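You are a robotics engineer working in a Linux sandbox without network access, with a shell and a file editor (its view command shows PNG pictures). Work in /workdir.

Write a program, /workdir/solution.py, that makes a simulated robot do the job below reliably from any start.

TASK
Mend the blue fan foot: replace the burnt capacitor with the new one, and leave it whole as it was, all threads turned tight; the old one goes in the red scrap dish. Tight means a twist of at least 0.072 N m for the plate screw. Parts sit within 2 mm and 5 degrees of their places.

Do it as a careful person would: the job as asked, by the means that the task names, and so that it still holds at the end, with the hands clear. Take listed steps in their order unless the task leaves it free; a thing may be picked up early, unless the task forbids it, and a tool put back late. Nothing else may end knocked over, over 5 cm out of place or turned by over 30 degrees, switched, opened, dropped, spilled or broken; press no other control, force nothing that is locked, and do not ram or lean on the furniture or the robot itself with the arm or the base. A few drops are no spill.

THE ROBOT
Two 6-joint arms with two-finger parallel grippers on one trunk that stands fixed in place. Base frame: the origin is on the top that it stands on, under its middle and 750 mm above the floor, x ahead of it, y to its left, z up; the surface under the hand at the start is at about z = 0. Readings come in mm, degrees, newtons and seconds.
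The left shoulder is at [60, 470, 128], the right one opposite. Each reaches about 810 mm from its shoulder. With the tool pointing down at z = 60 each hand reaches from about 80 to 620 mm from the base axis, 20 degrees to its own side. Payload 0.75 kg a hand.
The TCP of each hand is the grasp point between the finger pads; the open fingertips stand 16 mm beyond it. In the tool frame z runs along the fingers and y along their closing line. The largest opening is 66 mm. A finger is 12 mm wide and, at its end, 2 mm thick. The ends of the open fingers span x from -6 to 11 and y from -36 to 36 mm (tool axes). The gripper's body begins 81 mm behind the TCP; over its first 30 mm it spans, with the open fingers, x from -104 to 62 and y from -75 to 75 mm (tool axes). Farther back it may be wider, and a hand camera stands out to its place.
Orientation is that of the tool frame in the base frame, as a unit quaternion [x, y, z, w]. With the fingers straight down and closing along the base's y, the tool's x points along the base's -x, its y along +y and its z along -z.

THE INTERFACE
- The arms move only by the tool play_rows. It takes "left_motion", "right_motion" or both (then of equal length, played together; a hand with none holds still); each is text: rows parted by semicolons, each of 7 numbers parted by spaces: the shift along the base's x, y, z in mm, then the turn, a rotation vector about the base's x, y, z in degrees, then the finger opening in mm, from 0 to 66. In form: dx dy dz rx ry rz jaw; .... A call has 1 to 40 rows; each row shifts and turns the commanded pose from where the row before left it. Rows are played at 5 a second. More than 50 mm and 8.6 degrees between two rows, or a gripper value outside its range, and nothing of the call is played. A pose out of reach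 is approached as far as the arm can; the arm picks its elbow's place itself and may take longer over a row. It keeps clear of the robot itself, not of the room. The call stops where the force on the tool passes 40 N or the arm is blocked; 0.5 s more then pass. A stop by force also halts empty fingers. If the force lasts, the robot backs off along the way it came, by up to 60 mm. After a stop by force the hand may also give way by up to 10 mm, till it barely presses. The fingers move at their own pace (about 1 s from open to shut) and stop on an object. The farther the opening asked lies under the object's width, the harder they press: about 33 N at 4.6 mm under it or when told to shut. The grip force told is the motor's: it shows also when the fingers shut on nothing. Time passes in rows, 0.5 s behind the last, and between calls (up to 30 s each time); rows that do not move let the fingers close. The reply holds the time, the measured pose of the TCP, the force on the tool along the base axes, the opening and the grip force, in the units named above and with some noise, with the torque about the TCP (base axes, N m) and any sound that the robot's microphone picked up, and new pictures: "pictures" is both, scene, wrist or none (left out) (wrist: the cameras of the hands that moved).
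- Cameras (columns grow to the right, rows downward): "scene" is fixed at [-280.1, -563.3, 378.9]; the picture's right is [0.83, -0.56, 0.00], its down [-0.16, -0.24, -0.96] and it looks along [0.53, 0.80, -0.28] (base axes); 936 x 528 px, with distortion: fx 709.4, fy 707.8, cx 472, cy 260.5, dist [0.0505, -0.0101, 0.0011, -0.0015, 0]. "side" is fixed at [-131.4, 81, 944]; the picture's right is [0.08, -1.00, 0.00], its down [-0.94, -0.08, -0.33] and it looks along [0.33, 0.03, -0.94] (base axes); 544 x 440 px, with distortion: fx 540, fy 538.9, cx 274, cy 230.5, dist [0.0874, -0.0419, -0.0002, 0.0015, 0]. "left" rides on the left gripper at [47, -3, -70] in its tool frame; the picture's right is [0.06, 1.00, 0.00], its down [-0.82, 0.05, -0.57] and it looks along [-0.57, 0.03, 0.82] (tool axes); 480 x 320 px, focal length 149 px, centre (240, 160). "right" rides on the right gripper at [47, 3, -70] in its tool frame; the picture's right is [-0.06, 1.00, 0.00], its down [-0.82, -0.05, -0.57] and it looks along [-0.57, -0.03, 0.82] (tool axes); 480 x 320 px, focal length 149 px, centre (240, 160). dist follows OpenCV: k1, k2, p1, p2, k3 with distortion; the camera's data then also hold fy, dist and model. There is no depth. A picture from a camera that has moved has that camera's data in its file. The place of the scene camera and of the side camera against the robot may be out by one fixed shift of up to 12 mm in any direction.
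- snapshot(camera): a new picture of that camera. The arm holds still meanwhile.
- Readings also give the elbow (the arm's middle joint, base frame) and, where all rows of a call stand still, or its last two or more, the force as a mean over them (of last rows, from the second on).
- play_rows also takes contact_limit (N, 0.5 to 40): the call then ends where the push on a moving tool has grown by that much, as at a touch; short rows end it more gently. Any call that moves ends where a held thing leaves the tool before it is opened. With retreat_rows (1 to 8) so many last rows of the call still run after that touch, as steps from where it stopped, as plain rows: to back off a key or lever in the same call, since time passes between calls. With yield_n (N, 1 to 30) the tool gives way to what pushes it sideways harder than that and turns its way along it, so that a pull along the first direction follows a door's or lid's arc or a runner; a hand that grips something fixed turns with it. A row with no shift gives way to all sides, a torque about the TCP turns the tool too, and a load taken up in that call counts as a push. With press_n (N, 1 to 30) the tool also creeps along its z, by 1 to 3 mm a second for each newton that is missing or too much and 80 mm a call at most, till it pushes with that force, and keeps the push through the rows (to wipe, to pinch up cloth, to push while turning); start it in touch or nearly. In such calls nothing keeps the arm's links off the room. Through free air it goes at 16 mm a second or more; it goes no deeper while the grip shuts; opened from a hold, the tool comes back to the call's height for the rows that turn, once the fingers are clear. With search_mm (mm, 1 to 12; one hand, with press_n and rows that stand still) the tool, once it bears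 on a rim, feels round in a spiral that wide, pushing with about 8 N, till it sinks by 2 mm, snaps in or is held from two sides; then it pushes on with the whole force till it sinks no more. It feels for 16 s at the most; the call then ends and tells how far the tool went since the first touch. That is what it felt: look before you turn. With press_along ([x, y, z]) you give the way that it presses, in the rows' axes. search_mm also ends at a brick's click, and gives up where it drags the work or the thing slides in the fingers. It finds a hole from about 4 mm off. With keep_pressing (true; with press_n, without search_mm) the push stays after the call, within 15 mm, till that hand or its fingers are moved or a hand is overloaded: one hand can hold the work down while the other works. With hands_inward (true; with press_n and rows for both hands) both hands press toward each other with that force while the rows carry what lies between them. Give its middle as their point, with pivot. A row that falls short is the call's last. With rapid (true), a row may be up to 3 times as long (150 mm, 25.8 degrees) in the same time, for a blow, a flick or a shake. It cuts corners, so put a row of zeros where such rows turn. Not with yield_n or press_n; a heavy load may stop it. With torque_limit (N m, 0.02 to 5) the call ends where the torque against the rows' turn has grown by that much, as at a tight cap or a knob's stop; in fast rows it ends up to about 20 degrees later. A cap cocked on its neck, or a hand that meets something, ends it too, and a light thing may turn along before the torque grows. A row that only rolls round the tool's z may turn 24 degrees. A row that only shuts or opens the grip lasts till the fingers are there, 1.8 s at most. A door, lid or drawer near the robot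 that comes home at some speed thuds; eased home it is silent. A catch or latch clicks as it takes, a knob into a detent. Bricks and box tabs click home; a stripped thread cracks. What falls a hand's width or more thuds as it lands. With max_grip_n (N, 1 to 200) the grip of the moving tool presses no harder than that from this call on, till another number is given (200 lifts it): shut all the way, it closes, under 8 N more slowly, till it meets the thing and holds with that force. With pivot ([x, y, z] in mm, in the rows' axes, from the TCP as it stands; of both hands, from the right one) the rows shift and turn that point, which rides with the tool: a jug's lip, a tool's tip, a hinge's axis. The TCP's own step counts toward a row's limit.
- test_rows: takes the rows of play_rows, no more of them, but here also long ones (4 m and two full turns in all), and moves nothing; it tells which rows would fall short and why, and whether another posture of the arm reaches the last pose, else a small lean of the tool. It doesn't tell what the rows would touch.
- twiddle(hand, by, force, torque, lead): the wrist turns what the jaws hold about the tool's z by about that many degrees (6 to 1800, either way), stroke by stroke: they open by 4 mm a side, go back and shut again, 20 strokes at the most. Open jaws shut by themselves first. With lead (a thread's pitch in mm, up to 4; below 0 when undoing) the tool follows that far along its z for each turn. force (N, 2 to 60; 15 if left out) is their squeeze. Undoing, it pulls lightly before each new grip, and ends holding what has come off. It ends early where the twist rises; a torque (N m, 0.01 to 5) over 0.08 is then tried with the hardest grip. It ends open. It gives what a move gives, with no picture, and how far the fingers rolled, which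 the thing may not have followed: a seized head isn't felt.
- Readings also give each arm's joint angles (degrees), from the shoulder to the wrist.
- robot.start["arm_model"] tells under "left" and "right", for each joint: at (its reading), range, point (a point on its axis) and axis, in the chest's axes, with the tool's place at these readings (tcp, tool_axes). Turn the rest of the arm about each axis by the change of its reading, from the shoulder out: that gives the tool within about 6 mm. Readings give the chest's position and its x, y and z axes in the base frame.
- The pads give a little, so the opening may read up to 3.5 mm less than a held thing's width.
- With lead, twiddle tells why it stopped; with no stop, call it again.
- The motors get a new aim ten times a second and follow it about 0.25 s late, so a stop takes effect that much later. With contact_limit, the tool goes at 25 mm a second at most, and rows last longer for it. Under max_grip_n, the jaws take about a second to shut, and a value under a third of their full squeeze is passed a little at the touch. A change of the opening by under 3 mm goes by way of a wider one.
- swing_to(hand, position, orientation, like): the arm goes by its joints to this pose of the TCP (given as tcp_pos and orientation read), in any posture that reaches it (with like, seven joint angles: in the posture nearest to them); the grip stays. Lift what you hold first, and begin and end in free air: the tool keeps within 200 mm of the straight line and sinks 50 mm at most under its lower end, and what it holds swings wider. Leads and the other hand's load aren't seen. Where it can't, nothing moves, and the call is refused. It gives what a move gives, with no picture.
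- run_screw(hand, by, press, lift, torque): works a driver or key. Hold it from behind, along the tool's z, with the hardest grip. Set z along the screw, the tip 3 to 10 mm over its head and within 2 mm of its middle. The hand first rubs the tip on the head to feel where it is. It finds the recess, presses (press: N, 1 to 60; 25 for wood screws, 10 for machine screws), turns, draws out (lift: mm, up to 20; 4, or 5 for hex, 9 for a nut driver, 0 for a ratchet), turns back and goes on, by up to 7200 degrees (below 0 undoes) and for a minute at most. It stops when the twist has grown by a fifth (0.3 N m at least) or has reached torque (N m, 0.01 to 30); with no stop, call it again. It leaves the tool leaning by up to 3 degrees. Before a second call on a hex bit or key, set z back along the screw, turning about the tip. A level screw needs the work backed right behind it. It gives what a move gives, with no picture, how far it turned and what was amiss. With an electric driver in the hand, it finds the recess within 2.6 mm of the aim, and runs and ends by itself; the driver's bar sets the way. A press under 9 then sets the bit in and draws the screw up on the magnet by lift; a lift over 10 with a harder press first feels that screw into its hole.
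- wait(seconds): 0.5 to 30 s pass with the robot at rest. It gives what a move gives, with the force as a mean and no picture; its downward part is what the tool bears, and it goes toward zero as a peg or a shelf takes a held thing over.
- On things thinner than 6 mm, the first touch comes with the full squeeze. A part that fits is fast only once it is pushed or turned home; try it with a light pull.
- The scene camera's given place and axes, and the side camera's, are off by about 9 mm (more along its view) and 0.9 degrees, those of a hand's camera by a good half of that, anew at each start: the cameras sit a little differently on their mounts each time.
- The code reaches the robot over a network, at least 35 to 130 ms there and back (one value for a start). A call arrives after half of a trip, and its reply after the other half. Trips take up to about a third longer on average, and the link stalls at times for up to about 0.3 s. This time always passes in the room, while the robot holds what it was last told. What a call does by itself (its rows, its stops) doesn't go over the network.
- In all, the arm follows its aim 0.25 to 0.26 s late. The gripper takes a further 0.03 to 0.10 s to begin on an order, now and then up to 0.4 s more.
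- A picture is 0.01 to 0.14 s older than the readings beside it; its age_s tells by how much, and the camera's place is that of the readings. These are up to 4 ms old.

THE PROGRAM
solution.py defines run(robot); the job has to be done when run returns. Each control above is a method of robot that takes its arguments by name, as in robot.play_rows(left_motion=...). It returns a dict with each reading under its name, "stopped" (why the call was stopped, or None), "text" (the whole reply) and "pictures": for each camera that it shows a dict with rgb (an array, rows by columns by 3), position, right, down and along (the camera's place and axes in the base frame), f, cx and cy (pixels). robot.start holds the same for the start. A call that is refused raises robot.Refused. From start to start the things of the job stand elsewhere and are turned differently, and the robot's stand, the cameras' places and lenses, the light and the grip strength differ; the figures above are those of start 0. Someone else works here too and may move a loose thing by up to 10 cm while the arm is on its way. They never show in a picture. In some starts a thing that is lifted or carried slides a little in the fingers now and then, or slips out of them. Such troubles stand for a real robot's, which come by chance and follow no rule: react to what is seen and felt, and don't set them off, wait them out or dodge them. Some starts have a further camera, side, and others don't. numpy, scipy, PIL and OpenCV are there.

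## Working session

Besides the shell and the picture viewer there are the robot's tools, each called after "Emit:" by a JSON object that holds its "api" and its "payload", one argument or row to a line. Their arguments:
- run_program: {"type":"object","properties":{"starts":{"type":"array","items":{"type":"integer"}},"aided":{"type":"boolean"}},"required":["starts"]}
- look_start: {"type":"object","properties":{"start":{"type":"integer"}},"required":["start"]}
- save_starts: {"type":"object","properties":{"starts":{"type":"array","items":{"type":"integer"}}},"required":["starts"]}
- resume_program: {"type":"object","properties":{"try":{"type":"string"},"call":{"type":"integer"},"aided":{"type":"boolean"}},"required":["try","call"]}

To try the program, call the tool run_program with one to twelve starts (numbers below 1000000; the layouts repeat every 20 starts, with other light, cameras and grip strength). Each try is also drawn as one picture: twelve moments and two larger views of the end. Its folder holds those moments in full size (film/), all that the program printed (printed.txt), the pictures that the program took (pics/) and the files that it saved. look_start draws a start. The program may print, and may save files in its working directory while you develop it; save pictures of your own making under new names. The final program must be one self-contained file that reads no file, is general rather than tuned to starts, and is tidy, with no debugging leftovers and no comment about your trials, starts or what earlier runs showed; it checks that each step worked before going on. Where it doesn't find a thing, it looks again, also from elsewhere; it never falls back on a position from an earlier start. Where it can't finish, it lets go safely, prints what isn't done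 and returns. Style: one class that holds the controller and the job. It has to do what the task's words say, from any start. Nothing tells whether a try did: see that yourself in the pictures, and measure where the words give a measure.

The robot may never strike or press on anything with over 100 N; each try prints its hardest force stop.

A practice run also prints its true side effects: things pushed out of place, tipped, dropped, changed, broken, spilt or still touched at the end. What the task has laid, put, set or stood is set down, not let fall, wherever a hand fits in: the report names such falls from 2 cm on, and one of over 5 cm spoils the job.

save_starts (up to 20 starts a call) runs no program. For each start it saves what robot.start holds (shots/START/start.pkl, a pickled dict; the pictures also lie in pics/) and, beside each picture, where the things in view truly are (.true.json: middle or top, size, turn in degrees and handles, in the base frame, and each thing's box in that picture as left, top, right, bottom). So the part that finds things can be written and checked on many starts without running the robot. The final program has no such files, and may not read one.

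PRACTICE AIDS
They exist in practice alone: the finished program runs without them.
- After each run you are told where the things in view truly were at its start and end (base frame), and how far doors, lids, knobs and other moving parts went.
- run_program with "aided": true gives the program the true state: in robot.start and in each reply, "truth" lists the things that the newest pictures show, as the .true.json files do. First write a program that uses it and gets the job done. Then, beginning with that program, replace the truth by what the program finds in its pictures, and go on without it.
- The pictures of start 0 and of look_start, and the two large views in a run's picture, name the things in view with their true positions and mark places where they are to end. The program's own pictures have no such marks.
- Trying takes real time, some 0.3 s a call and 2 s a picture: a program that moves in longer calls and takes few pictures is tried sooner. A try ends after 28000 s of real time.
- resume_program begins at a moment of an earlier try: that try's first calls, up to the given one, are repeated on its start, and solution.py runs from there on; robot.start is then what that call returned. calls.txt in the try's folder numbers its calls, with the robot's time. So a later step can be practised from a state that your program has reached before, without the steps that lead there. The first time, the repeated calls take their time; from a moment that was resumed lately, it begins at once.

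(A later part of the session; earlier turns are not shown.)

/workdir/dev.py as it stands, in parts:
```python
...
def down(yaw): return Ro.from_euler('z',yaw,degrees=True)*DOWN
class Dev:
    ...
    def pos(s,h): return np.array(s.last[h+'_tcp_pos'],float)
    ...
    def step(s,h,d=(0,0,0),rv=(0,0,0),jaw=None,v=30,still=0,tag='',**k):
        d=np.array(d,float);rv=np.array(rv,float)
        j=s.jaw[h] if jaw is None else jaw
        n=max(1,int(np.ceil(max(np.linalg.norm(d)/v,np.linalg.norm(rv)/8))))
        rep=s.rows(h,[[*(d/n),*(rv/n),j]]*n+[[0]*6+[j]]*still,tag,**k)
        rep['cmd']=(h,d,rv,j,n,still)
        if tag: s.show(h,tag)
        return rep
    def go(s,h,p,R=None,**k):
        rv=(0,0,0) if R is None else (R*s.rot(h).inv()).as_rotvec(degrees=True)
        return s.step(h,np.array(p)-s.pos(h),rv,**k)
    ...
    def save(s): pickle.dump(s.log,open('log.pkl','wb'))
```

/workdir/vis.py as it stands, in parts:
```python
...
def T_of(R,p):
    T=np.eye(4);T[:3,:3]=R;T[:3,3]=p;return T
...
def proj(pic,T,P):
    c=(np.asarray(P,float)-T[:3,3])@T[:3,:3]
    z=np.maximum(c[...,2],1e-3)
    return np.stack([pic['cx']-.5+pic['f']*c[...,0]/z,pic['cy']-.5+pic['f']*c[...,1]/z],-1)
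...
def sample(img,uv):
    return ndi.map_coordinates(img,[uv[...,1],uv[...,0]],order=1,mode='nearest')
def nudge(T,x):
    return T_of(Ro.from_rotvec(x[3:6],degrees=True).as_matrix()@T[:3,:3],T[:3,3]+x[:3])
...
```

View /workdir/tmp/m.png

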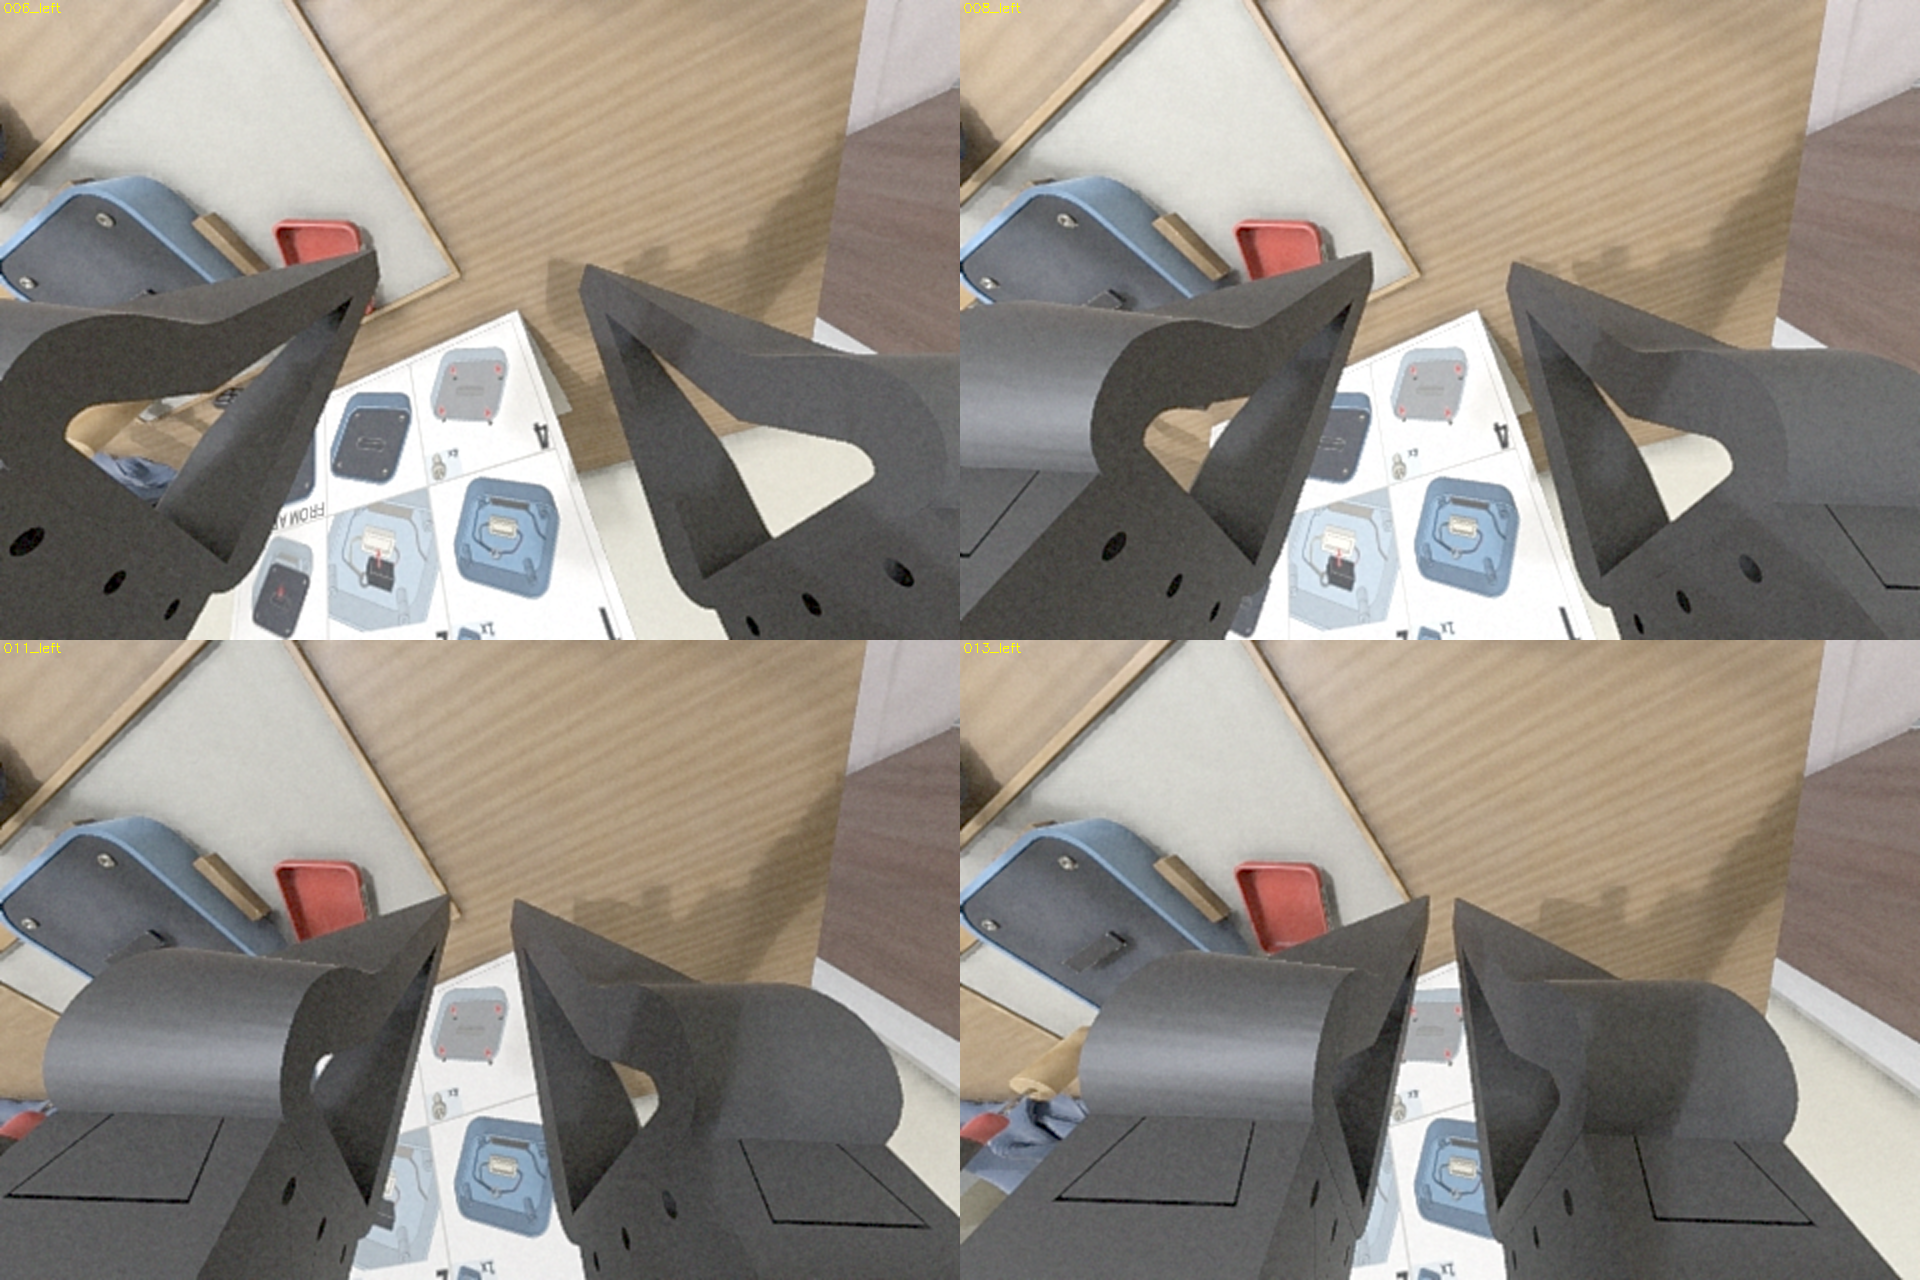

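```bash
cd /workdir; cat >> vis.py <<'E'
def mount(h):
    s=1 if h=='right' else -1
    return T_of(Ro.from_euler('ZXZ',[-90+s*3.45,35.1,180],degrees=True).as_matrix(),[47.2,s*2.8,-70.9])
def luma(pic): return pic['rgb'].astype(np.float32)@np.float32([.299,.587,.114])
def normals(pic,T,P,Tn):
    uv=proj(pic,T,P);t=proj(pic,T,P+.1*Tn)-uv
    t/=np.linalg.norm(t,axis=1,keepdims=True)+1e-12
    return uv,np.c_[t[:,1],-t[:,0]]
def find_edges(img,uv,n,reach,sig=None):
    """rise of img along n"""
    s=np.arange(-reach-1,reach+1.01,.25)
    t=np.c_[-n[:,1],n[:,0]]
    pr=sum(sample(img,uv[:,None]+s[None,:,None]*n[:,None]+k*t[:,None]) for k in(-1,0,1))/3
    g=ndi.gaussian_filter1d(pr,2.5,axis=1,order=1,mode='nearest')*4
    w=g*np.exp(-.5*(s/(sig or 1e3))**2)
    i=np.argmax(w[:,4:-4],1)+4;a=np.arange(len(uv))
    for _ in range(3): i=np.clip(i+(g[a,i+1]>g[a,i])-1*(g[a,i-1]>g[a,i]),1,len(s)-2)
    g0,g1,g2=g[a,i-1],g[a,i],g[a,i+1]
    d=s[i]+.25*np.clip(.5*(g0-g2)/np.minimum(g0-2*g1+g2,-1e-9),-1,1)
    ok=(abs(d)<reach)&(uv[:,0]>3)&(uv[:,0]<img.shape[1]-4)&(uv[:,1]>3)&(uv[:,1]<img.shape[0]-4)
    return d,np.where(ok,g1,0)
E
cat > tmp/fing.py <<'E'
import sys;sys.path.insert(0,'.')
from vis import *
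import pickle
np.set_printoptions(precision=2,suppress=True,linewidth=160)
L=pickle.load(open('runs/004_start1/log.pkl','rb'))
pic=L[0]['pictures']['left']
# manual points: P0,P1,P2,P3(A mid),H0,H1,H2,H3,H4
o66=[[(376,250),(586,264)],[(379,280),(579,290)],[(250,572),(675,585)],[(150,305),(835,352)],[(353,297),(605,312)],[(213,392),(738,420)],[(90,404),(858,444)],[(70,447),(868,485)],[(225,563),(704,578)]]
o44=[[(411,252),(553,262)],[(413,280),(547,289)],[(320,570),(618,580)],[(208,307),(782,349)],[(394,299),(565,310)],[(292,398),(668,416)],[(200,410),(760,438)],[(185,452),(768,479)],[(297,567),(640,575)]]
def side(P,o,s): return np.c_[P[:,0],s*(P[:,1]+o/2),P[:,2]]
def f(x):
    T=nudge(mount('left'),x[:6]);P=x[6:].reshape(-1,3)
    r=[proj(pic,T,side(P,o,s))-((np.array(U)[:,k]+.5)/2-.5) for o,U in((66,o66),(44,o44)) for k,s in enumerate((-1,1))]
    return np.r_[np.ravel(r),x[:3]/3,x[3:6]/.3]
s=least_squares(f,np.r_[np.zeros(6),np.tile([0,0,-10.],9)]);print(s.x[:6]);P=s.x[6:].reshape(-1,3);print(P)
# segments, ordered so that the background lies to the same side
SEG=np.array([[P[3],P[0]],[P[0],P[1]],[P[1],P[2]],[P[4]*.55+P[5]*.45,P[5]],[P[5],P[6]],[P[7],P[7]*.65+P[8]*.35]])
NS=[20,4,30,8,10,8]
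def pts(SEG,o):
    A=[];B=[];S=[]
    for s in(-1,1):
        for k,((a,b),n) in enumerate(zip(SEG,NS)):
            if k>2 and o<40: continue
            t=np.linspace(*((.25,.75) if k==1 else (.1,.9)),n)[:,None]
            A.append(side(a+(b-a)*t,o,s));B.append(np.tile((b-a)*[1,s,1]/np.linalg.norm(b-a)*-s,(n,1)));S+=[k]*n
    return np.vstack(A),np.vstack(B),np.array(S)
C=[]
for st in(0,1,4,18):
    L=pickle.load(open(f'runs/004_start{st}/log.pkl','rb'))
    for h in('right','left'):
        C.append((st,h,[(r['pictures'][h],r[h+'_opening']) for r in L if r.get('pictures') and h in r['pictures']]))
for st in range(20):
    if st in(0,1,4,18): continue
    r=pickle.load(open(f'shots/{st}/start.pkl','rb'))
    for h in('right','left'): C.append((st,h,[(r['pictures'][h],r[h+'_opening'])]))
def meas(V,T,reach):
    M=[]
    for pic,o in V:
        A,B,S=pts(SEG,o);uv,n=normals(pic,T,A,B);Y=luma(pic)
        d,g=find_edges(np.log(Y+15)*60 if reach>2 else Y,uv,n,reach);M.append((pic,o,uv+d[:,None]*n,n,g>4,S))
    return M
def res(M,T,SEG): return np.concatenate([((proj(pic,T,pts(SEG,o)[0])-q)*n).sum(1)[ok] for pic,o,q,n,ok,S in M])
X=np.zeros((len(C),6))
def fitcam(i,reaches):
    st,h,V=C[i]
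    for reach in reaches:
        M=meas(V,nudge(mount(h),X[i]),reach)
        X[i]=least_squares(lambda x:np.r_[res(M,nudge(mount(h),x),SEG)/(reach/6),x[:3]/5,x[3:]/.5],X[i],loss='cauchy').x
    return M
for it in range(3):
    MM=[fitcam(i,(25,16,10,6,4,2) if it<2 else (2,)) for i in range(8)]
    def f(x):
        Sg=SEG+x[48:].reshape(SEG.shape);Z=x[:48].reshape(8,6)
        return np.r_[np.concatenate([res(MM[i],nudge(mount(C[i][1]),Z[i]),Sg) for i in range(8)])/.3,(Z/[3,3,3,.3,.3,.3]).ravel()*.5,x[48:]/10]
    s=least_squares(f,np.r_[X[:8].ravel(),np.zeros(SEG.size)],loss='soft_l1',max_nfev=30)
    X[:8]=s.x[:48].reshape(8,6);SEG=SEG+s.x[48:].reshape(SEG.shape)
for i in range(len(C)):
    M=fitcam(i,(25,16,10,6,4,2,2) if i>=8 else (2,));r=res(M,nudge(mount(C[i][1]),X[i]),SEG)
    print(C[i][:2],X[i],len(r),'%.2f %.2f'%(np.median(abs(r)),np.mean(abs(r)<.6)),'%.1f %.2f'%(np.linalg.norm(X[i,:3]),np.linalg.norm(X[i,3:])))
print(SEG.reshape(-1,6));print(X.mean(0),X.std(0))
pickle.dump((SEG,X),open('tmp/fing.pkl','wb'))
E
time python3 tmp/fing.py
```

```text
[-0.    0.97 -0.    1.15 -0.    0.09]
[[  7.16   1.89  22.47]
 [ -2.25   1.43  20.53]
 [-20.1    4.35 -53.91]
 [ 17.26  25.57 -30.49]
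 [  2.7    2.14  -0.14]
 [ 11.27   5.93 -42.1 ]
 [ 19.8    7.99 -51.24]
 [ 16.86   8.55 -54.2 ]
 [-14.62   6.19 -54.53]]
(0, 'right') [-3.89  0.41  1.75 -0.19  0.27  0.25] 208 0.26 0.70 4.3 0.42
(0, 'left') [ 1.18  5.    5.01 -1.5  -1.21 -0.89] 142 0.38 0.63 7.2 2.12
(1, 'right') [-1.71 -1.51 -1.41  0.43  0.92  0.2 ] 224 0.22 0.71 2.7 1.03
(1, 'left') [-5.09 -0.13 -2.1   0.34  1.26 -0.7 ] 214 0.31 0.62 5.5 1.48
(4, 'right') [ 1.14  4.73 -5.88  0.35  3.85  0.36] 193 0.20 0.78 7.6 3.88
(4, 'left') [ 0.85  2.98 -0.59 -0.42 -1.12 -0.48] 184 0.28 0.75 3.2 1.29
(18, 'right') [ 0.24  2.63  4.78 -0.16  0.05 -0.14] 154 0.30 0.62 5.5 0.22
(18, 'left') [-1.86 -2.88  1.45 -0.14  2.29 -0.25] 145 0.16 0.82 3.7 2.31
(2, 'right') [-2.84 11.71  1.47  1.42 -0.83 -0.13] 40 0.14 0.68 12.1 1.65
(2, 'left') [ -4.77 -26.36   5.12  -3.18   3.93 -14.46] 55 0.54 0.55 27.3 15.32
(3, 'right') [-11.61  29.3    3.31   9.74   5.58   6.06] 63 0.07 0.79 31.7 12.76
(3, 'left') [ 6.47 -2.81 -5.04 -3.09 -0.   -0.25] 36 0.37 0.64 8.7 3.10
(5, 'right') [-1.98 -0.68 -2.43  0.28  6.51 -0.18] 53 0.29 0.62 3.2 6.52
(5, 'left') [ -5.64  -4.35  -1.7  -11.13   1.28   0.41] 22 0.29 0.64 7.3 11.21
(6, 'right') [ 33.54   8.24  16.68  -1.78 -31.92  -0.17] 39 0.37 0.64 38.3 31.97
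(6, 'left') [ 1.3  -4.14 -2.64  0.21 -0.1  -0.02] 19 0.43 0.63 5.1 0.23
(7, 'right') [-5.68 10.65 -1.04 -0.99  0.59  0.08] 85 0.20 0.75 12.1 1.15
(7, 'left') [ 19.54   2.97   1.99   4.63 -12.16   0.11] 49 0.30 0.59 19.9 13.01
(8, 'right') [-19.51   4.01  -0.35   0.25  21.21  -2.  ] 24 0.25 0.71 19.9 21.30
(8, 'left') [ -2.56 -13.19   5.62  -2.99  -0.69 -12.7 ] 30 0.08 0.97 14.6 13.06
(9, 'right') [-15.41  -8.45   0.73  -3.33  16.97  -1.11] 31 0.82 0.45 17.6 17.33
(9, 'left') [ -7.59 -32.4    1.97  -9.45  -0.58  -8.33] 85 0.09 0.73 33.3 12.61
(10, 'right') [-15.92   5.55 -19.85   3.16  29.3    5.83] 76 0.09 0.84 26.0 30.04
(10, 'left') [ 0.64 -4.78  0.53  0.13 -0.23  2.32] 46 0.36 0.74 4.9 2.33
(11, 'right') [-14.24   1.3   -0.     1.22  18.08  -0.1 ] 20 0.29 0.70 14.3 18.12
(11, 'left') [-8.8  -1.38  1.19  3.97  0.83  0.28] 22 0.26 0.64 9.0 4.06
(12, 'right') [-6.87 -0.98 -7.29  0.06 13.4   0.21] 49 0.12 0.84 10.1 13.40
(12, 'left') [-10.04  34.25  -2.57  -2.48  -0.18  29.63] 57 0.14 0.81 35.8 29.73
(13, 'right') [-4.86  1.49 -2.17  0.13  9.23 -1.96] 56 0.13 0.82 5.5 9.43
(13, 'left') [-10.43   7.8    2.21  -4.96   0.03   1.77] 55 0.20 0.71 13.2 5.27
(14, 'right') [  0.3   -2.93 -18.05  -0.88  14.6   -1.29] 64 0.14 0.81 18.3 14.68
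(14, 'left') [-19.59  -8.14   7.28   0.7   12.78   2.29] 47 0.54 0.53 22.4 13.00
(15, 'right') [  9.23  -7.08   4.9    0.62  -8.82 -10.42] 69 0.17 0.87 12.6 13.67
(15, 'left') [ 22.5    9.19  17.23   0.11 -20.67   0.04] 51 0.25 0.75 29.8 20.67
(16, 'right') [16.21 -4.46  1.38 -0.87 -1.02 -0.11] 78 0.24 0.76 16.9 1.34
(16, 'left') [-12.18   7.63   9.84   2.68  -0.25  -0.13] 26 0.64 0.46 17.4 2.70
(17, 'right') [24.72 -1.1  -2.28  0.23 -9.56 -0.04] 62 0.05 0.92 24.8 9.56
(17, 'left') [ -3.15 -21.32   1.93   0.48   1.44 -12.63] 61 0.26 0.64 21.6 12.72
(19, 'right') [-1.87 -1.55 -4.63  5.63 -0.07 -2.93] 56 0.11 0.75 5.2 6.35
(19, 'left') [-2.5   1.87 -7.39  3.6   0.03  3.48] 34 0.13 0.85 8.0 5.01
[[ 15.28  24.14 -35.57  15.33  24.5  -36.11]
 [  6.83  -0.02  15.9    2.69  -0.07  15.95]
 [-18.45   1.67 -49.64   8.84  -3.05  66.79]
 [  2.78   4.56 -11.08   5.4    4.01 -19.8 ]
 [  3.23  12.18 -40.13  -0.26 -14.21 -30.63]
 [ 11.38   7.33 -55.91  11.71   6.62 -56.16]]
[-1.57  0.03  0.22 -0.18  1.88 -0.45] [11.46 11.57  6.78  3.5  10.38  6.51]
real	2m54.265s
user	3m2.151s
sys	0m0.245s
```

```bash
cd /workdir; python3 - <<'E'
s=open('tmp/fing.py').read()
s=s.replace("return np.r_[np.ravel(r),x[:3]/3,x[3:6]/.3]","return np.r_[np.ravel(r),x[:3]/3,x[3:6]/.1,P[:3,1]*10]")
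a=s.index('for it in range(3):');b=s.index('for i in range(len(C)):')
s=s[:a]+'''
def bundle(I,reach):
    global SEG
    MM=[meas(C[i][2],nudge(mount(C[i][1]),X[i]),reach) for i in I];n=6*len(I)
    D=SEG[:,1]-SEG[:,0];D/=np.linalg.norm(D,axis=1,keepdims=True)
    U=np.cross(D,[0,1,0]);U/=np.linalg.norm(U,axis=1,keepdims=True);V=np.cross(D,U)
    def sg(x): x=x.reshape(-1,2,2);return SEG+x[...,:1]*U[:,None]+x[...,1:]*V[:,None]
    def f(x):
        Sg=sg(x[n:]);Z=x[:n].reshape(-1,6)
        return np.r_[np.concatenate([res(MM[k],nudge(mount(C[i][1]),Z[k]),Sg) for k,i in enumerate(I)])/(reach/6),(Z/[3,3,3,.3,.3,.3]).ravel(),x[n:]/3]
    x=np.r_[X[I].ravel(),np.zeros(len(SEG)*4)]
    r=f(x);J=np.array([(f(x+1e-4*e)-r)/1e-4 for e in np.eye(len(x))]).T;dx=0*x
    for _ in range(10):
        w=1/np.sqrt(1+(r+J@dx)**2);w[-len(x):]=1
        dx=-np.linalg.lstsq(J*w[:,None],r*w,rcond=None)[0]
    x=x+dx;X[I]=x[:n].reshape(-1,6);SEG=sg(x[n:])
def fitcam(i,reaches):
    st,h,V=C[i]
    if reaches[0]>5:
        G=np.array([(a,b,c,0,0,0) for a in np.arange(-9,9.1,1.5) for b in np.arange(-9,9.1,1.5) for c in np.arange(-9,9.1,1.5)]);sc=0
        for pic,o in V:
            A,B,S=pts(SEG,o);uv,n=normals(pic,mount(h),A,B);Y=np.log(luma(pic)+15)
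            uv=proj(pic,mount(h),A[None]-G[:,None,:3]);sc=sc+np.clip(sample(Y,uv+3*n)-sample(Y,uv-3*n),-.5,.5).sum(1)
        X[i]=G[np.argmax(sc)]
    for reach in reaches:
        M=meas(V,nudge(mount(h),X[i]),reach)
        f=lambda x:np.r_[res(M,nudge(mount(h),x),SEG)/(reach/6),x[:3]/3,x[3:]/.3];x=X[i]
        r=f(x);J=np.array([(f(x+1e-4*e)-r)/1e-4 for e in np.eye(len(x))]).T;dx=0*x
        for _ in range(10):
            w=1/np.sqrt(1+(r+J@dx)**2);w[-len(x):]=1
            dx=-np.linalg.lstsq(J*w[:,None],r*w,rcond=None)[0]
        X[i]=x+dx
    return M
X[3]=s.x[:6]
for reach in(10,8,6,4,3,2): bundle([3],reach)
for i in range(8): fitcam(i,(6,4,3,2))
for reach in(3,2,2,2): bundle(list(range(8)),reach)
'''+s[b:].replace("(25,16,10,6,4,2,2)","(6,4,3,2,2)")
s+='''
ims=[]
for i in(3,4):
  for pic,o in C[i][2][1::2]:
    im=cv2.resize((255*(pic['rgb']/255.)**.6).astype(np.uint8)[100:],None,fx=1.5,fy=1.5,interpolation=cv2.INTER_CUBIC)
    for u in proj(pic,nudge(mount(C[i][1]),X[i]),pts(SEG,o)[0]): cv2.circle(im,(int((u[0]+.5)*1.5),int((u[1]-99.5)*1.5)),1,(255,0,0),-1)
    ims.append(im)
cv2.imwrite('tmp/m.png',np.vstack([np.hstack(ims[:2]),np.hstack(ims[2:])])[...,::-1])
'''
open('tmp/fing.py','w').write(s)
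E
time python3 tmp/fing.py
```

```text
[ 0.    0.22 -0.    0.65 -0.   -0.22]
[[  9.66   0.01  16.67]
 [  0.13   0.    16.13]
 [-11.37   0.08 -56.13]
 [ 19.26  22.01 -33.18]
 [  2.89   2.02  -0.45]
 [ 11.1    6.13 -41.96]
 [ 19.65   8.24 -51.13]
 [ 16.62   8.89 -54.07]
 [-15.07   6.47 -54.41]]
(0, 'right') [-3.09  0.6   1.02 -0.19  0.26  0.44] 632 0.10 0.97 3.3 0.54
(0, 'left') [ 2.56  6.64  3.83 -0.8  -0.46 -0.12] 616 0.12 0.96 8.1 0.93
(1, 'right') [ 0.06 -1.88 -1.37  0.31 -0.44 -0.18] 630 0.13 0.97 2.3 0.57
(1, 'left') [-3.01  0.17 -1.98  0.49 -0.33 -0.42] 657 0.11 0.97 3.6 0.73
(4, 'right') [ 4.06  4.61 -4.    0.3   0.    0.32] 613 0.20 0.92 7.3 0.44
(4, 'left') [ 0.55  3.74 -2.36 -0.13  0.56 -0.16] 637 0.14 0.97 4.5 0.60
(18, 'right') [ 0.81  2.64  4.05 -0.14  0.02 -0.22] 595 0.11 0.97 4.9 0.26
(18, 'left') [-0.21 -3.19  1.86 -0.24  0.42 -0.33] 652 0.09 0.98 3.7 0.58
(2, 'right') [-4.94  1.26  2.51  0.42  0.66  0.47] 145 0.09 0.99 5.7 0.91
(2, 'left') [ 0.42 -0.84  3.05  0.16 -0.24  0.12] 150 0.15 0.97 3.2 0.31
(3, 'right') [ 4.01  0.77 -6.14  0.39 -0.11  0.  ] 142 0.15 0.93 7.4 0.40
(3, 'left') [-0.9   3.23 -5.94  0.29 -0.19 -0.05] 154 0.14 0.94 6.8 0.35
(5, 'right') [-1.41 -1.11  0.79  0.08  0.05 -0.16] 150 0.10 0.97 2.0 0.19
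(5, 'left') [-2.07 -5.02  3.85  0.61 -0.23  0.19] 149 0.13 0.99 6.7 0.67
(6, 'right') [ -1.2    1.48 -11.62  -0.13   0.03  -0.53] 145 0.11 0.98 11.8 0.55
(6, 'left') [ 0.35  1.38 -8.44 -0.01  0.23 -0.03] 152 0.10 0.98 8.6 0.23
(7, 'right') [ 0.91 -1.67  5.23  0.06  0.18 -0.25] 152 0.11 0.99 5.6 0.31
(7, 'left') [-5.31  2.13  4.43  0.84 -0.01  0.12] 147 0.17 0.98 7.2 0.84
(8, 'right') [-1.14  6.64 -0.35  0.43 -0.15  0.5 ] 150 0.18 0.98 6.7 0.68
(8, 'left') [-0.34  2.4   3.98  0.32  0.04  0.17] 150 0.13 0.99 4.7 0.36
(9, 'right') [-2.17 -1.4  -0.76  0.55  0.68 -0.07] 142 0.12 0.92 2.7 0.88
(9, 'left') [ 7.88 -2.25 -5.04  0.18  0.49  0.37] 144 0.12 0.97 9.6 0.64
(10, 'right') [-5.4   2.98  4.6   0.24 -0.23 -0.1 ] 141 0.11 0.98 7.7 0.35
(10, 'left') [-6.53  7.57  5.37  0.25 -0.4  -0.57] 137 0.14 0.93 11.3 0.74
(11, 'right') [ 0.55 -1.08  0.76 -0.49  0.06 -0.07] 144 0.20 0.94 1.4 0.50
(11, 'left') [-8.87  3.18 13.   -0.08  0.22 -0.27] 118 0.16 0.94 16.1 0.36
(12, 'right') [1.26 1.46 0.22 0.23 0.24 0.45] 152 0.13 0.98 1.9 0.56
(12, 'left') [-7.73 -1.59 13.4   0.24 -0.39  0.04] 120 0.12 0.94 15.5 0.46
(13, 'right') [-2.65  1.42  2.18 -0.33  0.01  0.45] 155 0.12 0.99 3.7 0.56
(13, 'left') [ 1.68 -0.11  6.6  -0.18 -0.32  0.14] 149 0.14 0.95 6.8 0.39
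(14, 'right') [-7.59  0.61 -3.74  0.73  0.38  0.31] 156 0.15 0.94 8.5 0.88
(14, 'left') [-3.56 -0.8   6.61  0.21  0.37 -0.27] 139 0.13 0.99 7.5 0.50
(15, 'right') [-2.22  3.79 -4.14 -0.33 -0.1   0.07] 137 0.08 0.94 6.0 0.35
(15, 'left') [ 1.91 -0.44 -6.68 -0.22  0.07  0.6 ] 151 0.13 0.95 7.0 0.64
(16, 'right') [-1.57 -6.3  -2.81  0.23  0.51 -0.04] 151 0.18 0.97 7.1 0.56
(16, 'left') [ 4.51  1.62 -7.57  0.19 -0.14  0.31] 147 0.15 0.99 9.0 0.39
(17, 'right') [-5.58 -1.36 -4.37 -0.08  0.18  0.1 ] 156 0.08 0.99 7.2 0.22
(17, 'left') [ 1.84  1.25 -8.46  0.28  0.05  0.1 ] 148 0.11 0.93 8.7 0.30
(19, 'right') [-1.59  3.07  4.56  0.11  0.2  -0.42] 132 0.11 0.99 5.7 0.48
(19, 'left') [ 1.53 -2.   -3.02  0.01 -0.25 -0.  ] 152 0.10 0.99 3.9 0.25
[[ 15.86  23.03 -33.42   6.02   0.76  16.3 ]
 [  9.71   0.1   14.7    0.16  -0.07  14.99]
 [ -2.85  -0.28  17.22 -27.91   6.75 -52.09]
 [  1.75   6.1  -20.23   7.76   6.07 -43.11]
 [  8.23   6.37 -44.49  17.25   7.59 -54.1 ]
 [ 16.75   7.69 -56.49   5.58   7.55 -56.57]]
[-1.1   0.84  0.08  0.12  0.05  0.03] [3.55 2.91 5.51 0.33 0.3  0.29]
real	0m15.353s
user	0m16.188s
sys	0m0.644s
```

View /workdir/tmp/m.png

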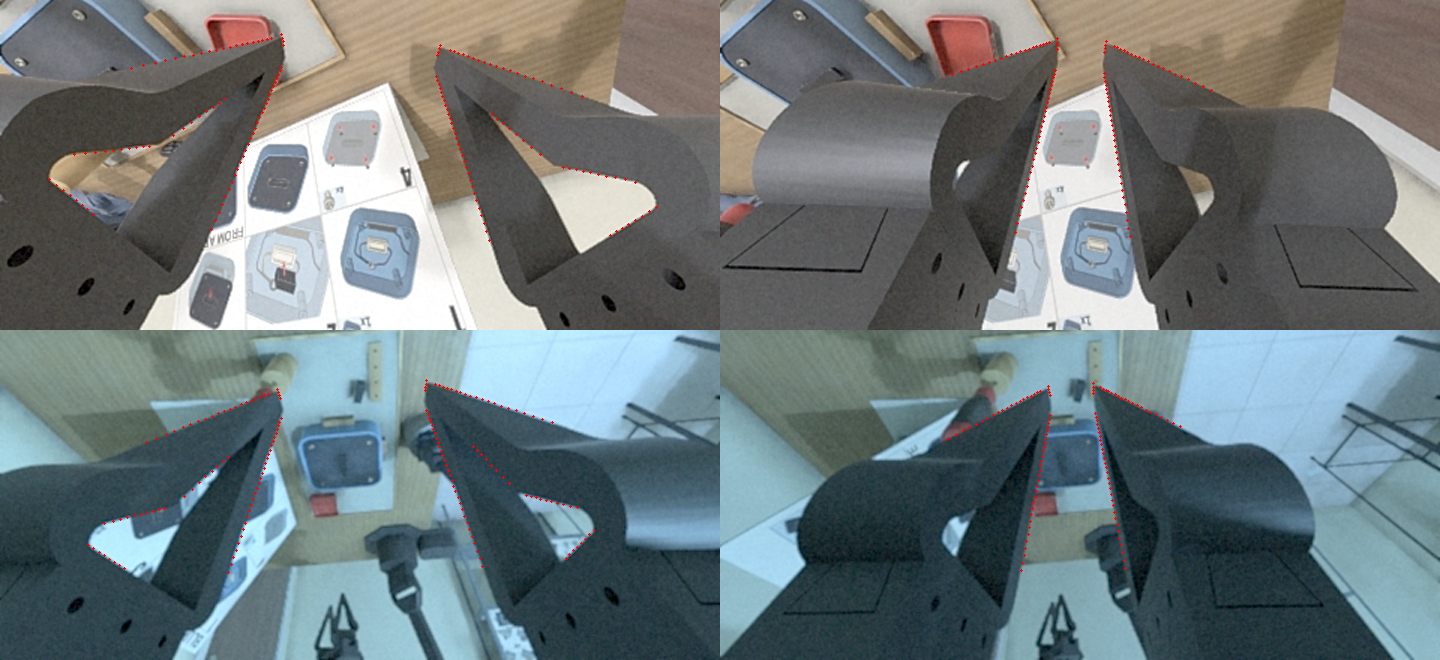

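```bash
cd /workdir; cat > exp3.py <<'E'
def run(robot):
    d=Dev(robot)
    c=np.array([t for t in robot.start['truth'] if t['name']=='bottom plate'][0]['centre'])*[1,1,0]
    try:
        d.go('right',[d.pos('right')[0]-20,d.pos('right')[1],300])
        d.go('right',[200,-350,300],down(60))
        d.go('left',[230,380,250],down(-60))
        for h,s in (('right',1),('left',-1)):
            d.step(h,jaw=30,still=2,pictures='wrist')
            d.step(h,jaw=66,still=2,pictures='wrist')
            d.go(h,c+[0,-s*80,270],down(s*90),pictures='wrist',still=2)
            for x,y,z,a in [(0,-20,200,90),(0,0,150,90),(0,0,150,45),(0,0,150,0),(0,0,150,-45),(0,0,150,-85),(0,0,150,-45),(0,0,150,45),(0,0,150,90),(0,0,150,130),(0,0,110,90),
                            (55,-55,130,90),(55,-55,90,90),(55,-55,90,30),(55,-55,90,-30),(55,-55,90,130),(0,-55,120,90),(-55,-55,90,90),(-55,-55,90,30),(-55,-55,90,-30),(0,-55,120,90),(0,30,130,90)]:
                d.go(h,c+[x,s*y,z],down(s*a),pictures='wrist',still=3)
            d.go(h,c+[0,-s*80,290],down(s*90))
            d.go(h,[200,-s*350,300],down(s*60))
    finally:
        d.save()
E
cat dev.py exp3.py > solution.py
```

```text
(no output)
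```

Emit:
{"api": "run_program", "payload": {
  "starts": [0,3,4,7],
  "aided": true
}}

```text
start 0: the program ran to its end; ended at 141 s after 57 calls; force stops 0; side effects: none; picture: runs/005_start0/film.png
truly, at the start (base frame, mm): bottom plate middle [185.0, 30.0, 55.0], turned -90.0 degrees; new capacitor middle [141.0, -163.0, 21.0], turned 171.0 degrees; plate screw middle [130.0, 85.0, 47.0], turned -90.0 degrees; plate screw middle [240.0, 85.0, 47.0], turned -90.0 degrees; plate screw middle [130.0, -25.0, 47.0], turned -90.0 degrees; plate screw middle [240.0, -25.0, 47.0], turned -90.0 degrees; red scrap dish top [255.0, 215.0, 12.0], turned -90.0 degrees; cross screwdriver middle [255.0, -175.0, 112.0], turned 173.0 degrees; blue fan foot middle [185.0, 30.0, 30.0], turned -90.0 degrees; fan foot leaflet middle [462.0, 77.0, 133.0], turned -86.0 degrees; repair tray middle [185.0, 30.0, 42.0], turned -90.0 degrees; red scrap dish middle [255.0, 215.0, 17.0], turned -90.0 degrees
truly, at the end (base frame, mm): bottom plate middle [185.0, 30.0, 55.0], turned -90.0 degrees; new capacitor middle [141.0, -163.0, 21.0], turned 171.0 degrees; plate screw middle [130.0, 85.0, 47.0], turned -90.0 degrees; plate screw middle [240.0, 85.0, 47.0], turned -90.0 degrees; plate screw middle [130.0, -25.0, 47.0], turned -90.0 degrees; plate screw middle [240.0, -25.0, 47.0], turned -90.0 degrees; red scrap dish top [255.0, 215.0, 12.0], turned -90.0 degrees; cross screwdriver middle [255.0, -175.0, 112.0], turned 173.0 degrees; red scrap dish middle [255.0, 215.0, 17.0], turned -90.0 degrees; blue work shorts middle [390.0, -455.0, 29.0], its own corners (two of the hem, then the upper outer ends) [[356.0, -501.0, 2.0], [452.0, -490.0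, 1.0], [458.0, -496.0, 35.0], [391.0, -542.0, 1.0]], the middle of its top edge [479.0, -444.0, 55.0], 24% lying open; blue fan foot middle [185.0, 30.0, 30.0], turned -90.0 degrees; fan foot leaflet middle [462.0, 77.0, 133.0], turned -86.0 degrees

start 3: the program ran to its end; ended at 141 s after 57 calls; force stops 0; side effects: none; picture: runs/005_start3/film.png
truly, at the start (base frame, mm): bottom plate middle [185.0, 30.0, 55.0], turned -90.0 degrees; new capacitor middle [340.0, -65.0, 13.0], turned 160.0 degrees; plate screw middle [130.0, 85.0, 47.0], turned -90.0 degrees; plate screw middle [240.0, 85.0, 47.0], turned -90.0 degrees; plate screw middle [130.0, -25.0, 47.0], turned -90.0 degrees; plate screw middle [240.0, -25.0, 47.0], turned -90.0 degrees; red scrap dish top [137.0, 180.0, 12.0], turned 98.0 degrees; cross screwdriver middle [255.0, -175.0, 112.0], turned 173.0 degrees; blue fan foot middle [185.0, 30.0, 30.0], turned -90.0 degrees; repair tray middle [185.0, 30.0, 42.0], turned -90.0 degrees; fan foot leaflet middle [466.0, 115.0, 133.0], turned -90.0 degrees; red scrap dish middle [137.0, 180.0, 17.0], turned 98.0 degrees
truly, at the end (base frame, mm): bottom plate middle [185.0, 30.0, 55.0], turned -90.0 degrees; new capacitor middle [340.0, -65.0, 13.0], turned 160.0 degrees; plate screw middle [130.0, 85.0, 47.0], turned -90.0 degrees; plate screw middle [240.0, 85.0, 47.0], turned -90.0 degrees; plate screw middle [130.0, -25.0, 47.0], turned -90.0 degrees; plate screw middle [240.0, -25.0, 47.0], turned -90.0 degrees; red scrap dish top [137.0, 180.0, 12.0], turned 98.0 degrees; cross screwdriver middle [255.0, -175.0, 112.0], turned 173.0 degrees; red scrap dish middle [137.0, 180.0, 17.0], turned 98.0 degrees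; blue work shorts middle [390.0, -455.0, 29.0], its own corners (two of the hem, then the upper outer ends) [[356.0, -501.0, 2.0], [452.0, -490.0, 1.0], [458.0, -496.0, 35.0], [391.0, -542.0, 1.0]], the middle of its top edge [479.0, -444.0, 55.0], 24% lying open; fan foot leaflet middle [466.0, 115.0, 133.0], turned -90.0 degrees; blue fan foot middle [185.0, 30.0, 30.0], turned -90.0 degrees

start 4: the program ran to its end; ended at 140 s after 57 calls; force stops 0; side effects: none; picture: runs/005_start4/film.png
truly, at the start (base frame, mm): bottom plate middle [185.0, 30.0, 55.0], turned -90.0 degrees; new capacitor middle [141.0, -118.0, 21.0], turned -107.0 degrees; red scrap dish top [255.0, 215.0, 12.0], turned -90.0 degrees; blue work shorts middle [390.0, -455.0, 29.0], its own corners (two of the hem, then the upper outer ends) [[356.0, -501.0, 2.0], [452.0, -490.0, 1.0], [458.0, -496.0, 35.0], [391.0, -542.0, 1.0]], the middle of its top edge [479.0, -444.0, 55.0], 24% lying open; cross screwdriver middle [257.0, -175.0, 112.0], turned 176.0 degrees; red scrap dish middle [255.0, 215.0, 17.0], turned -90.0 degrees; fan foot leaflet middle [440.0, 93.0, 133.0], turned -94.0 degrees
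truly, at the end (base frame, mm): bottom plate middle [185.0, 30.0, 55.0], turned -90.0 degrees; new capacitor middle [141.0, -118.0, 21.0], turned -107.0 degrees; plate screw middle [240.0, 85.0, 47.0], turned -90.0 degrees; plate screw middle [240.0, -25.0, 47.0], turned -90.0 degrees; red scrap dish top [255.0, 215.0, 12.0], turned -90.0 degrees; cross screwdriver middle [257.0, -175.0, 112.0], turned 176.0 degrees; red scrap dish middle [255.0, 215.0, 17.0], turned -90.0 degrees; blue work shorts middle [390.0, -455.0, 29.0], its own corners (two of the hem, then the upper outer ends) [[356.0, -501.0, 2.0], [452.0, -490.0, 1.0], [458.0, -496.0, 35.0], [391.0, -542.0, 1.0]], the middle of its top edge [479.0, -444.0, 55.0], 24% lying open; fan foot leaflet middle [440.0, 93.0, 133.0], turned -94.0 degrees; blue fan foot middle [185.0, 30.0, 30.0], turned -90.0 degrees

start 7: the program ran to its end; ended at 129 s after 57 calls; force stops 0; side effects: none; picture: runs/005_start7/film.png
truly, at the start (base frame, mm): bottom plate middle [185.0, 80.0, 55.0], turned -90.0 degrees; new capacitor middle [248.0, -62.0, 21.0], turned -102.0 degrees; plate screw middle [130.0, 135.0, 47.0], turned -90.0 degrees; plate screw middle [240.0, 135.0, 47.0], turned -90.0 degrees; plate screw middle [130.0, 25.0, 47.0], turned -90.0 degrees; plate screw middle [240.0, 25.0, 47.0], turned -90.0 degrees; red scrap dish top [255.0, 265.0, 12.0], turned -90.0 degrees; blue work shorts middle [390.0, -405.0, 29.0], its own corners (two of the hem, then the upper outer ends) [[356.0, -451.0, 2.0], [452.0, -440.0, 1.0], [458.0, -446.0, 35.0], [391.0, -492.0, 1.0]], the middle of its top edge [479.0, -394.0, 55.0], 24% lying open; red scrap dish middle [255.0, 265.0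, 17.0], turned -90.0 degrees; fan foot leaflet middle [444.0, 173.0, 133.0], turned -91.0 degrees; cross screwdriver middle [257.0, -125.0, 112.0], turned 176.0 degrees
truly, at the end (base frame, mm): bottom plate middle [185.0, 80.0, 55.0], turned -90.0 degrees; new capacitor middle [248.0, -62.0, 21.0], turned -102.0 degrees; plate screw middle [130.0, 135.0, 47.0], turned -90.0 degrees; plate screw middle [240.0, 135.0, 47.0], turned -90.0 degrees; plate screw middle [130.0, 25.0, 47.0], turned -90.0 degrees; plate screw middle [240.0, 25.0, 47.0], turned -90.0 degrees; red scrap dish top [255.0, 265.0, 12.0], turned -90.0 degrees; cross screwdriver middle [257.0, -125.0, 112.0], turned 176.0 degrees; red scrap dish middle [255.0, 265.0, 17.0], turned -90.0 degrees; blue work shorts middle [390.0, -405.0, 29.0], its own corners (two of the hem, then the upper outer ends) [[356.0, -451.0, 2.0], [452.0, -440.0, 1.0], [458.0, -446.0, 35.0], [391.0, -492.0, 1.0]], the middle of its top edge [479.0, -394.0, 55.0], 24% lying open; fan foot leaflet middle [444.0, 173.0, 133.0], turned -91.0 degrees; blue fan foot middle [185.0, 80.0, 30.0], turned -90.0 degrees; repair tray middle [185.0, 80.0, 42.0], turned -90.0 degrees
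```

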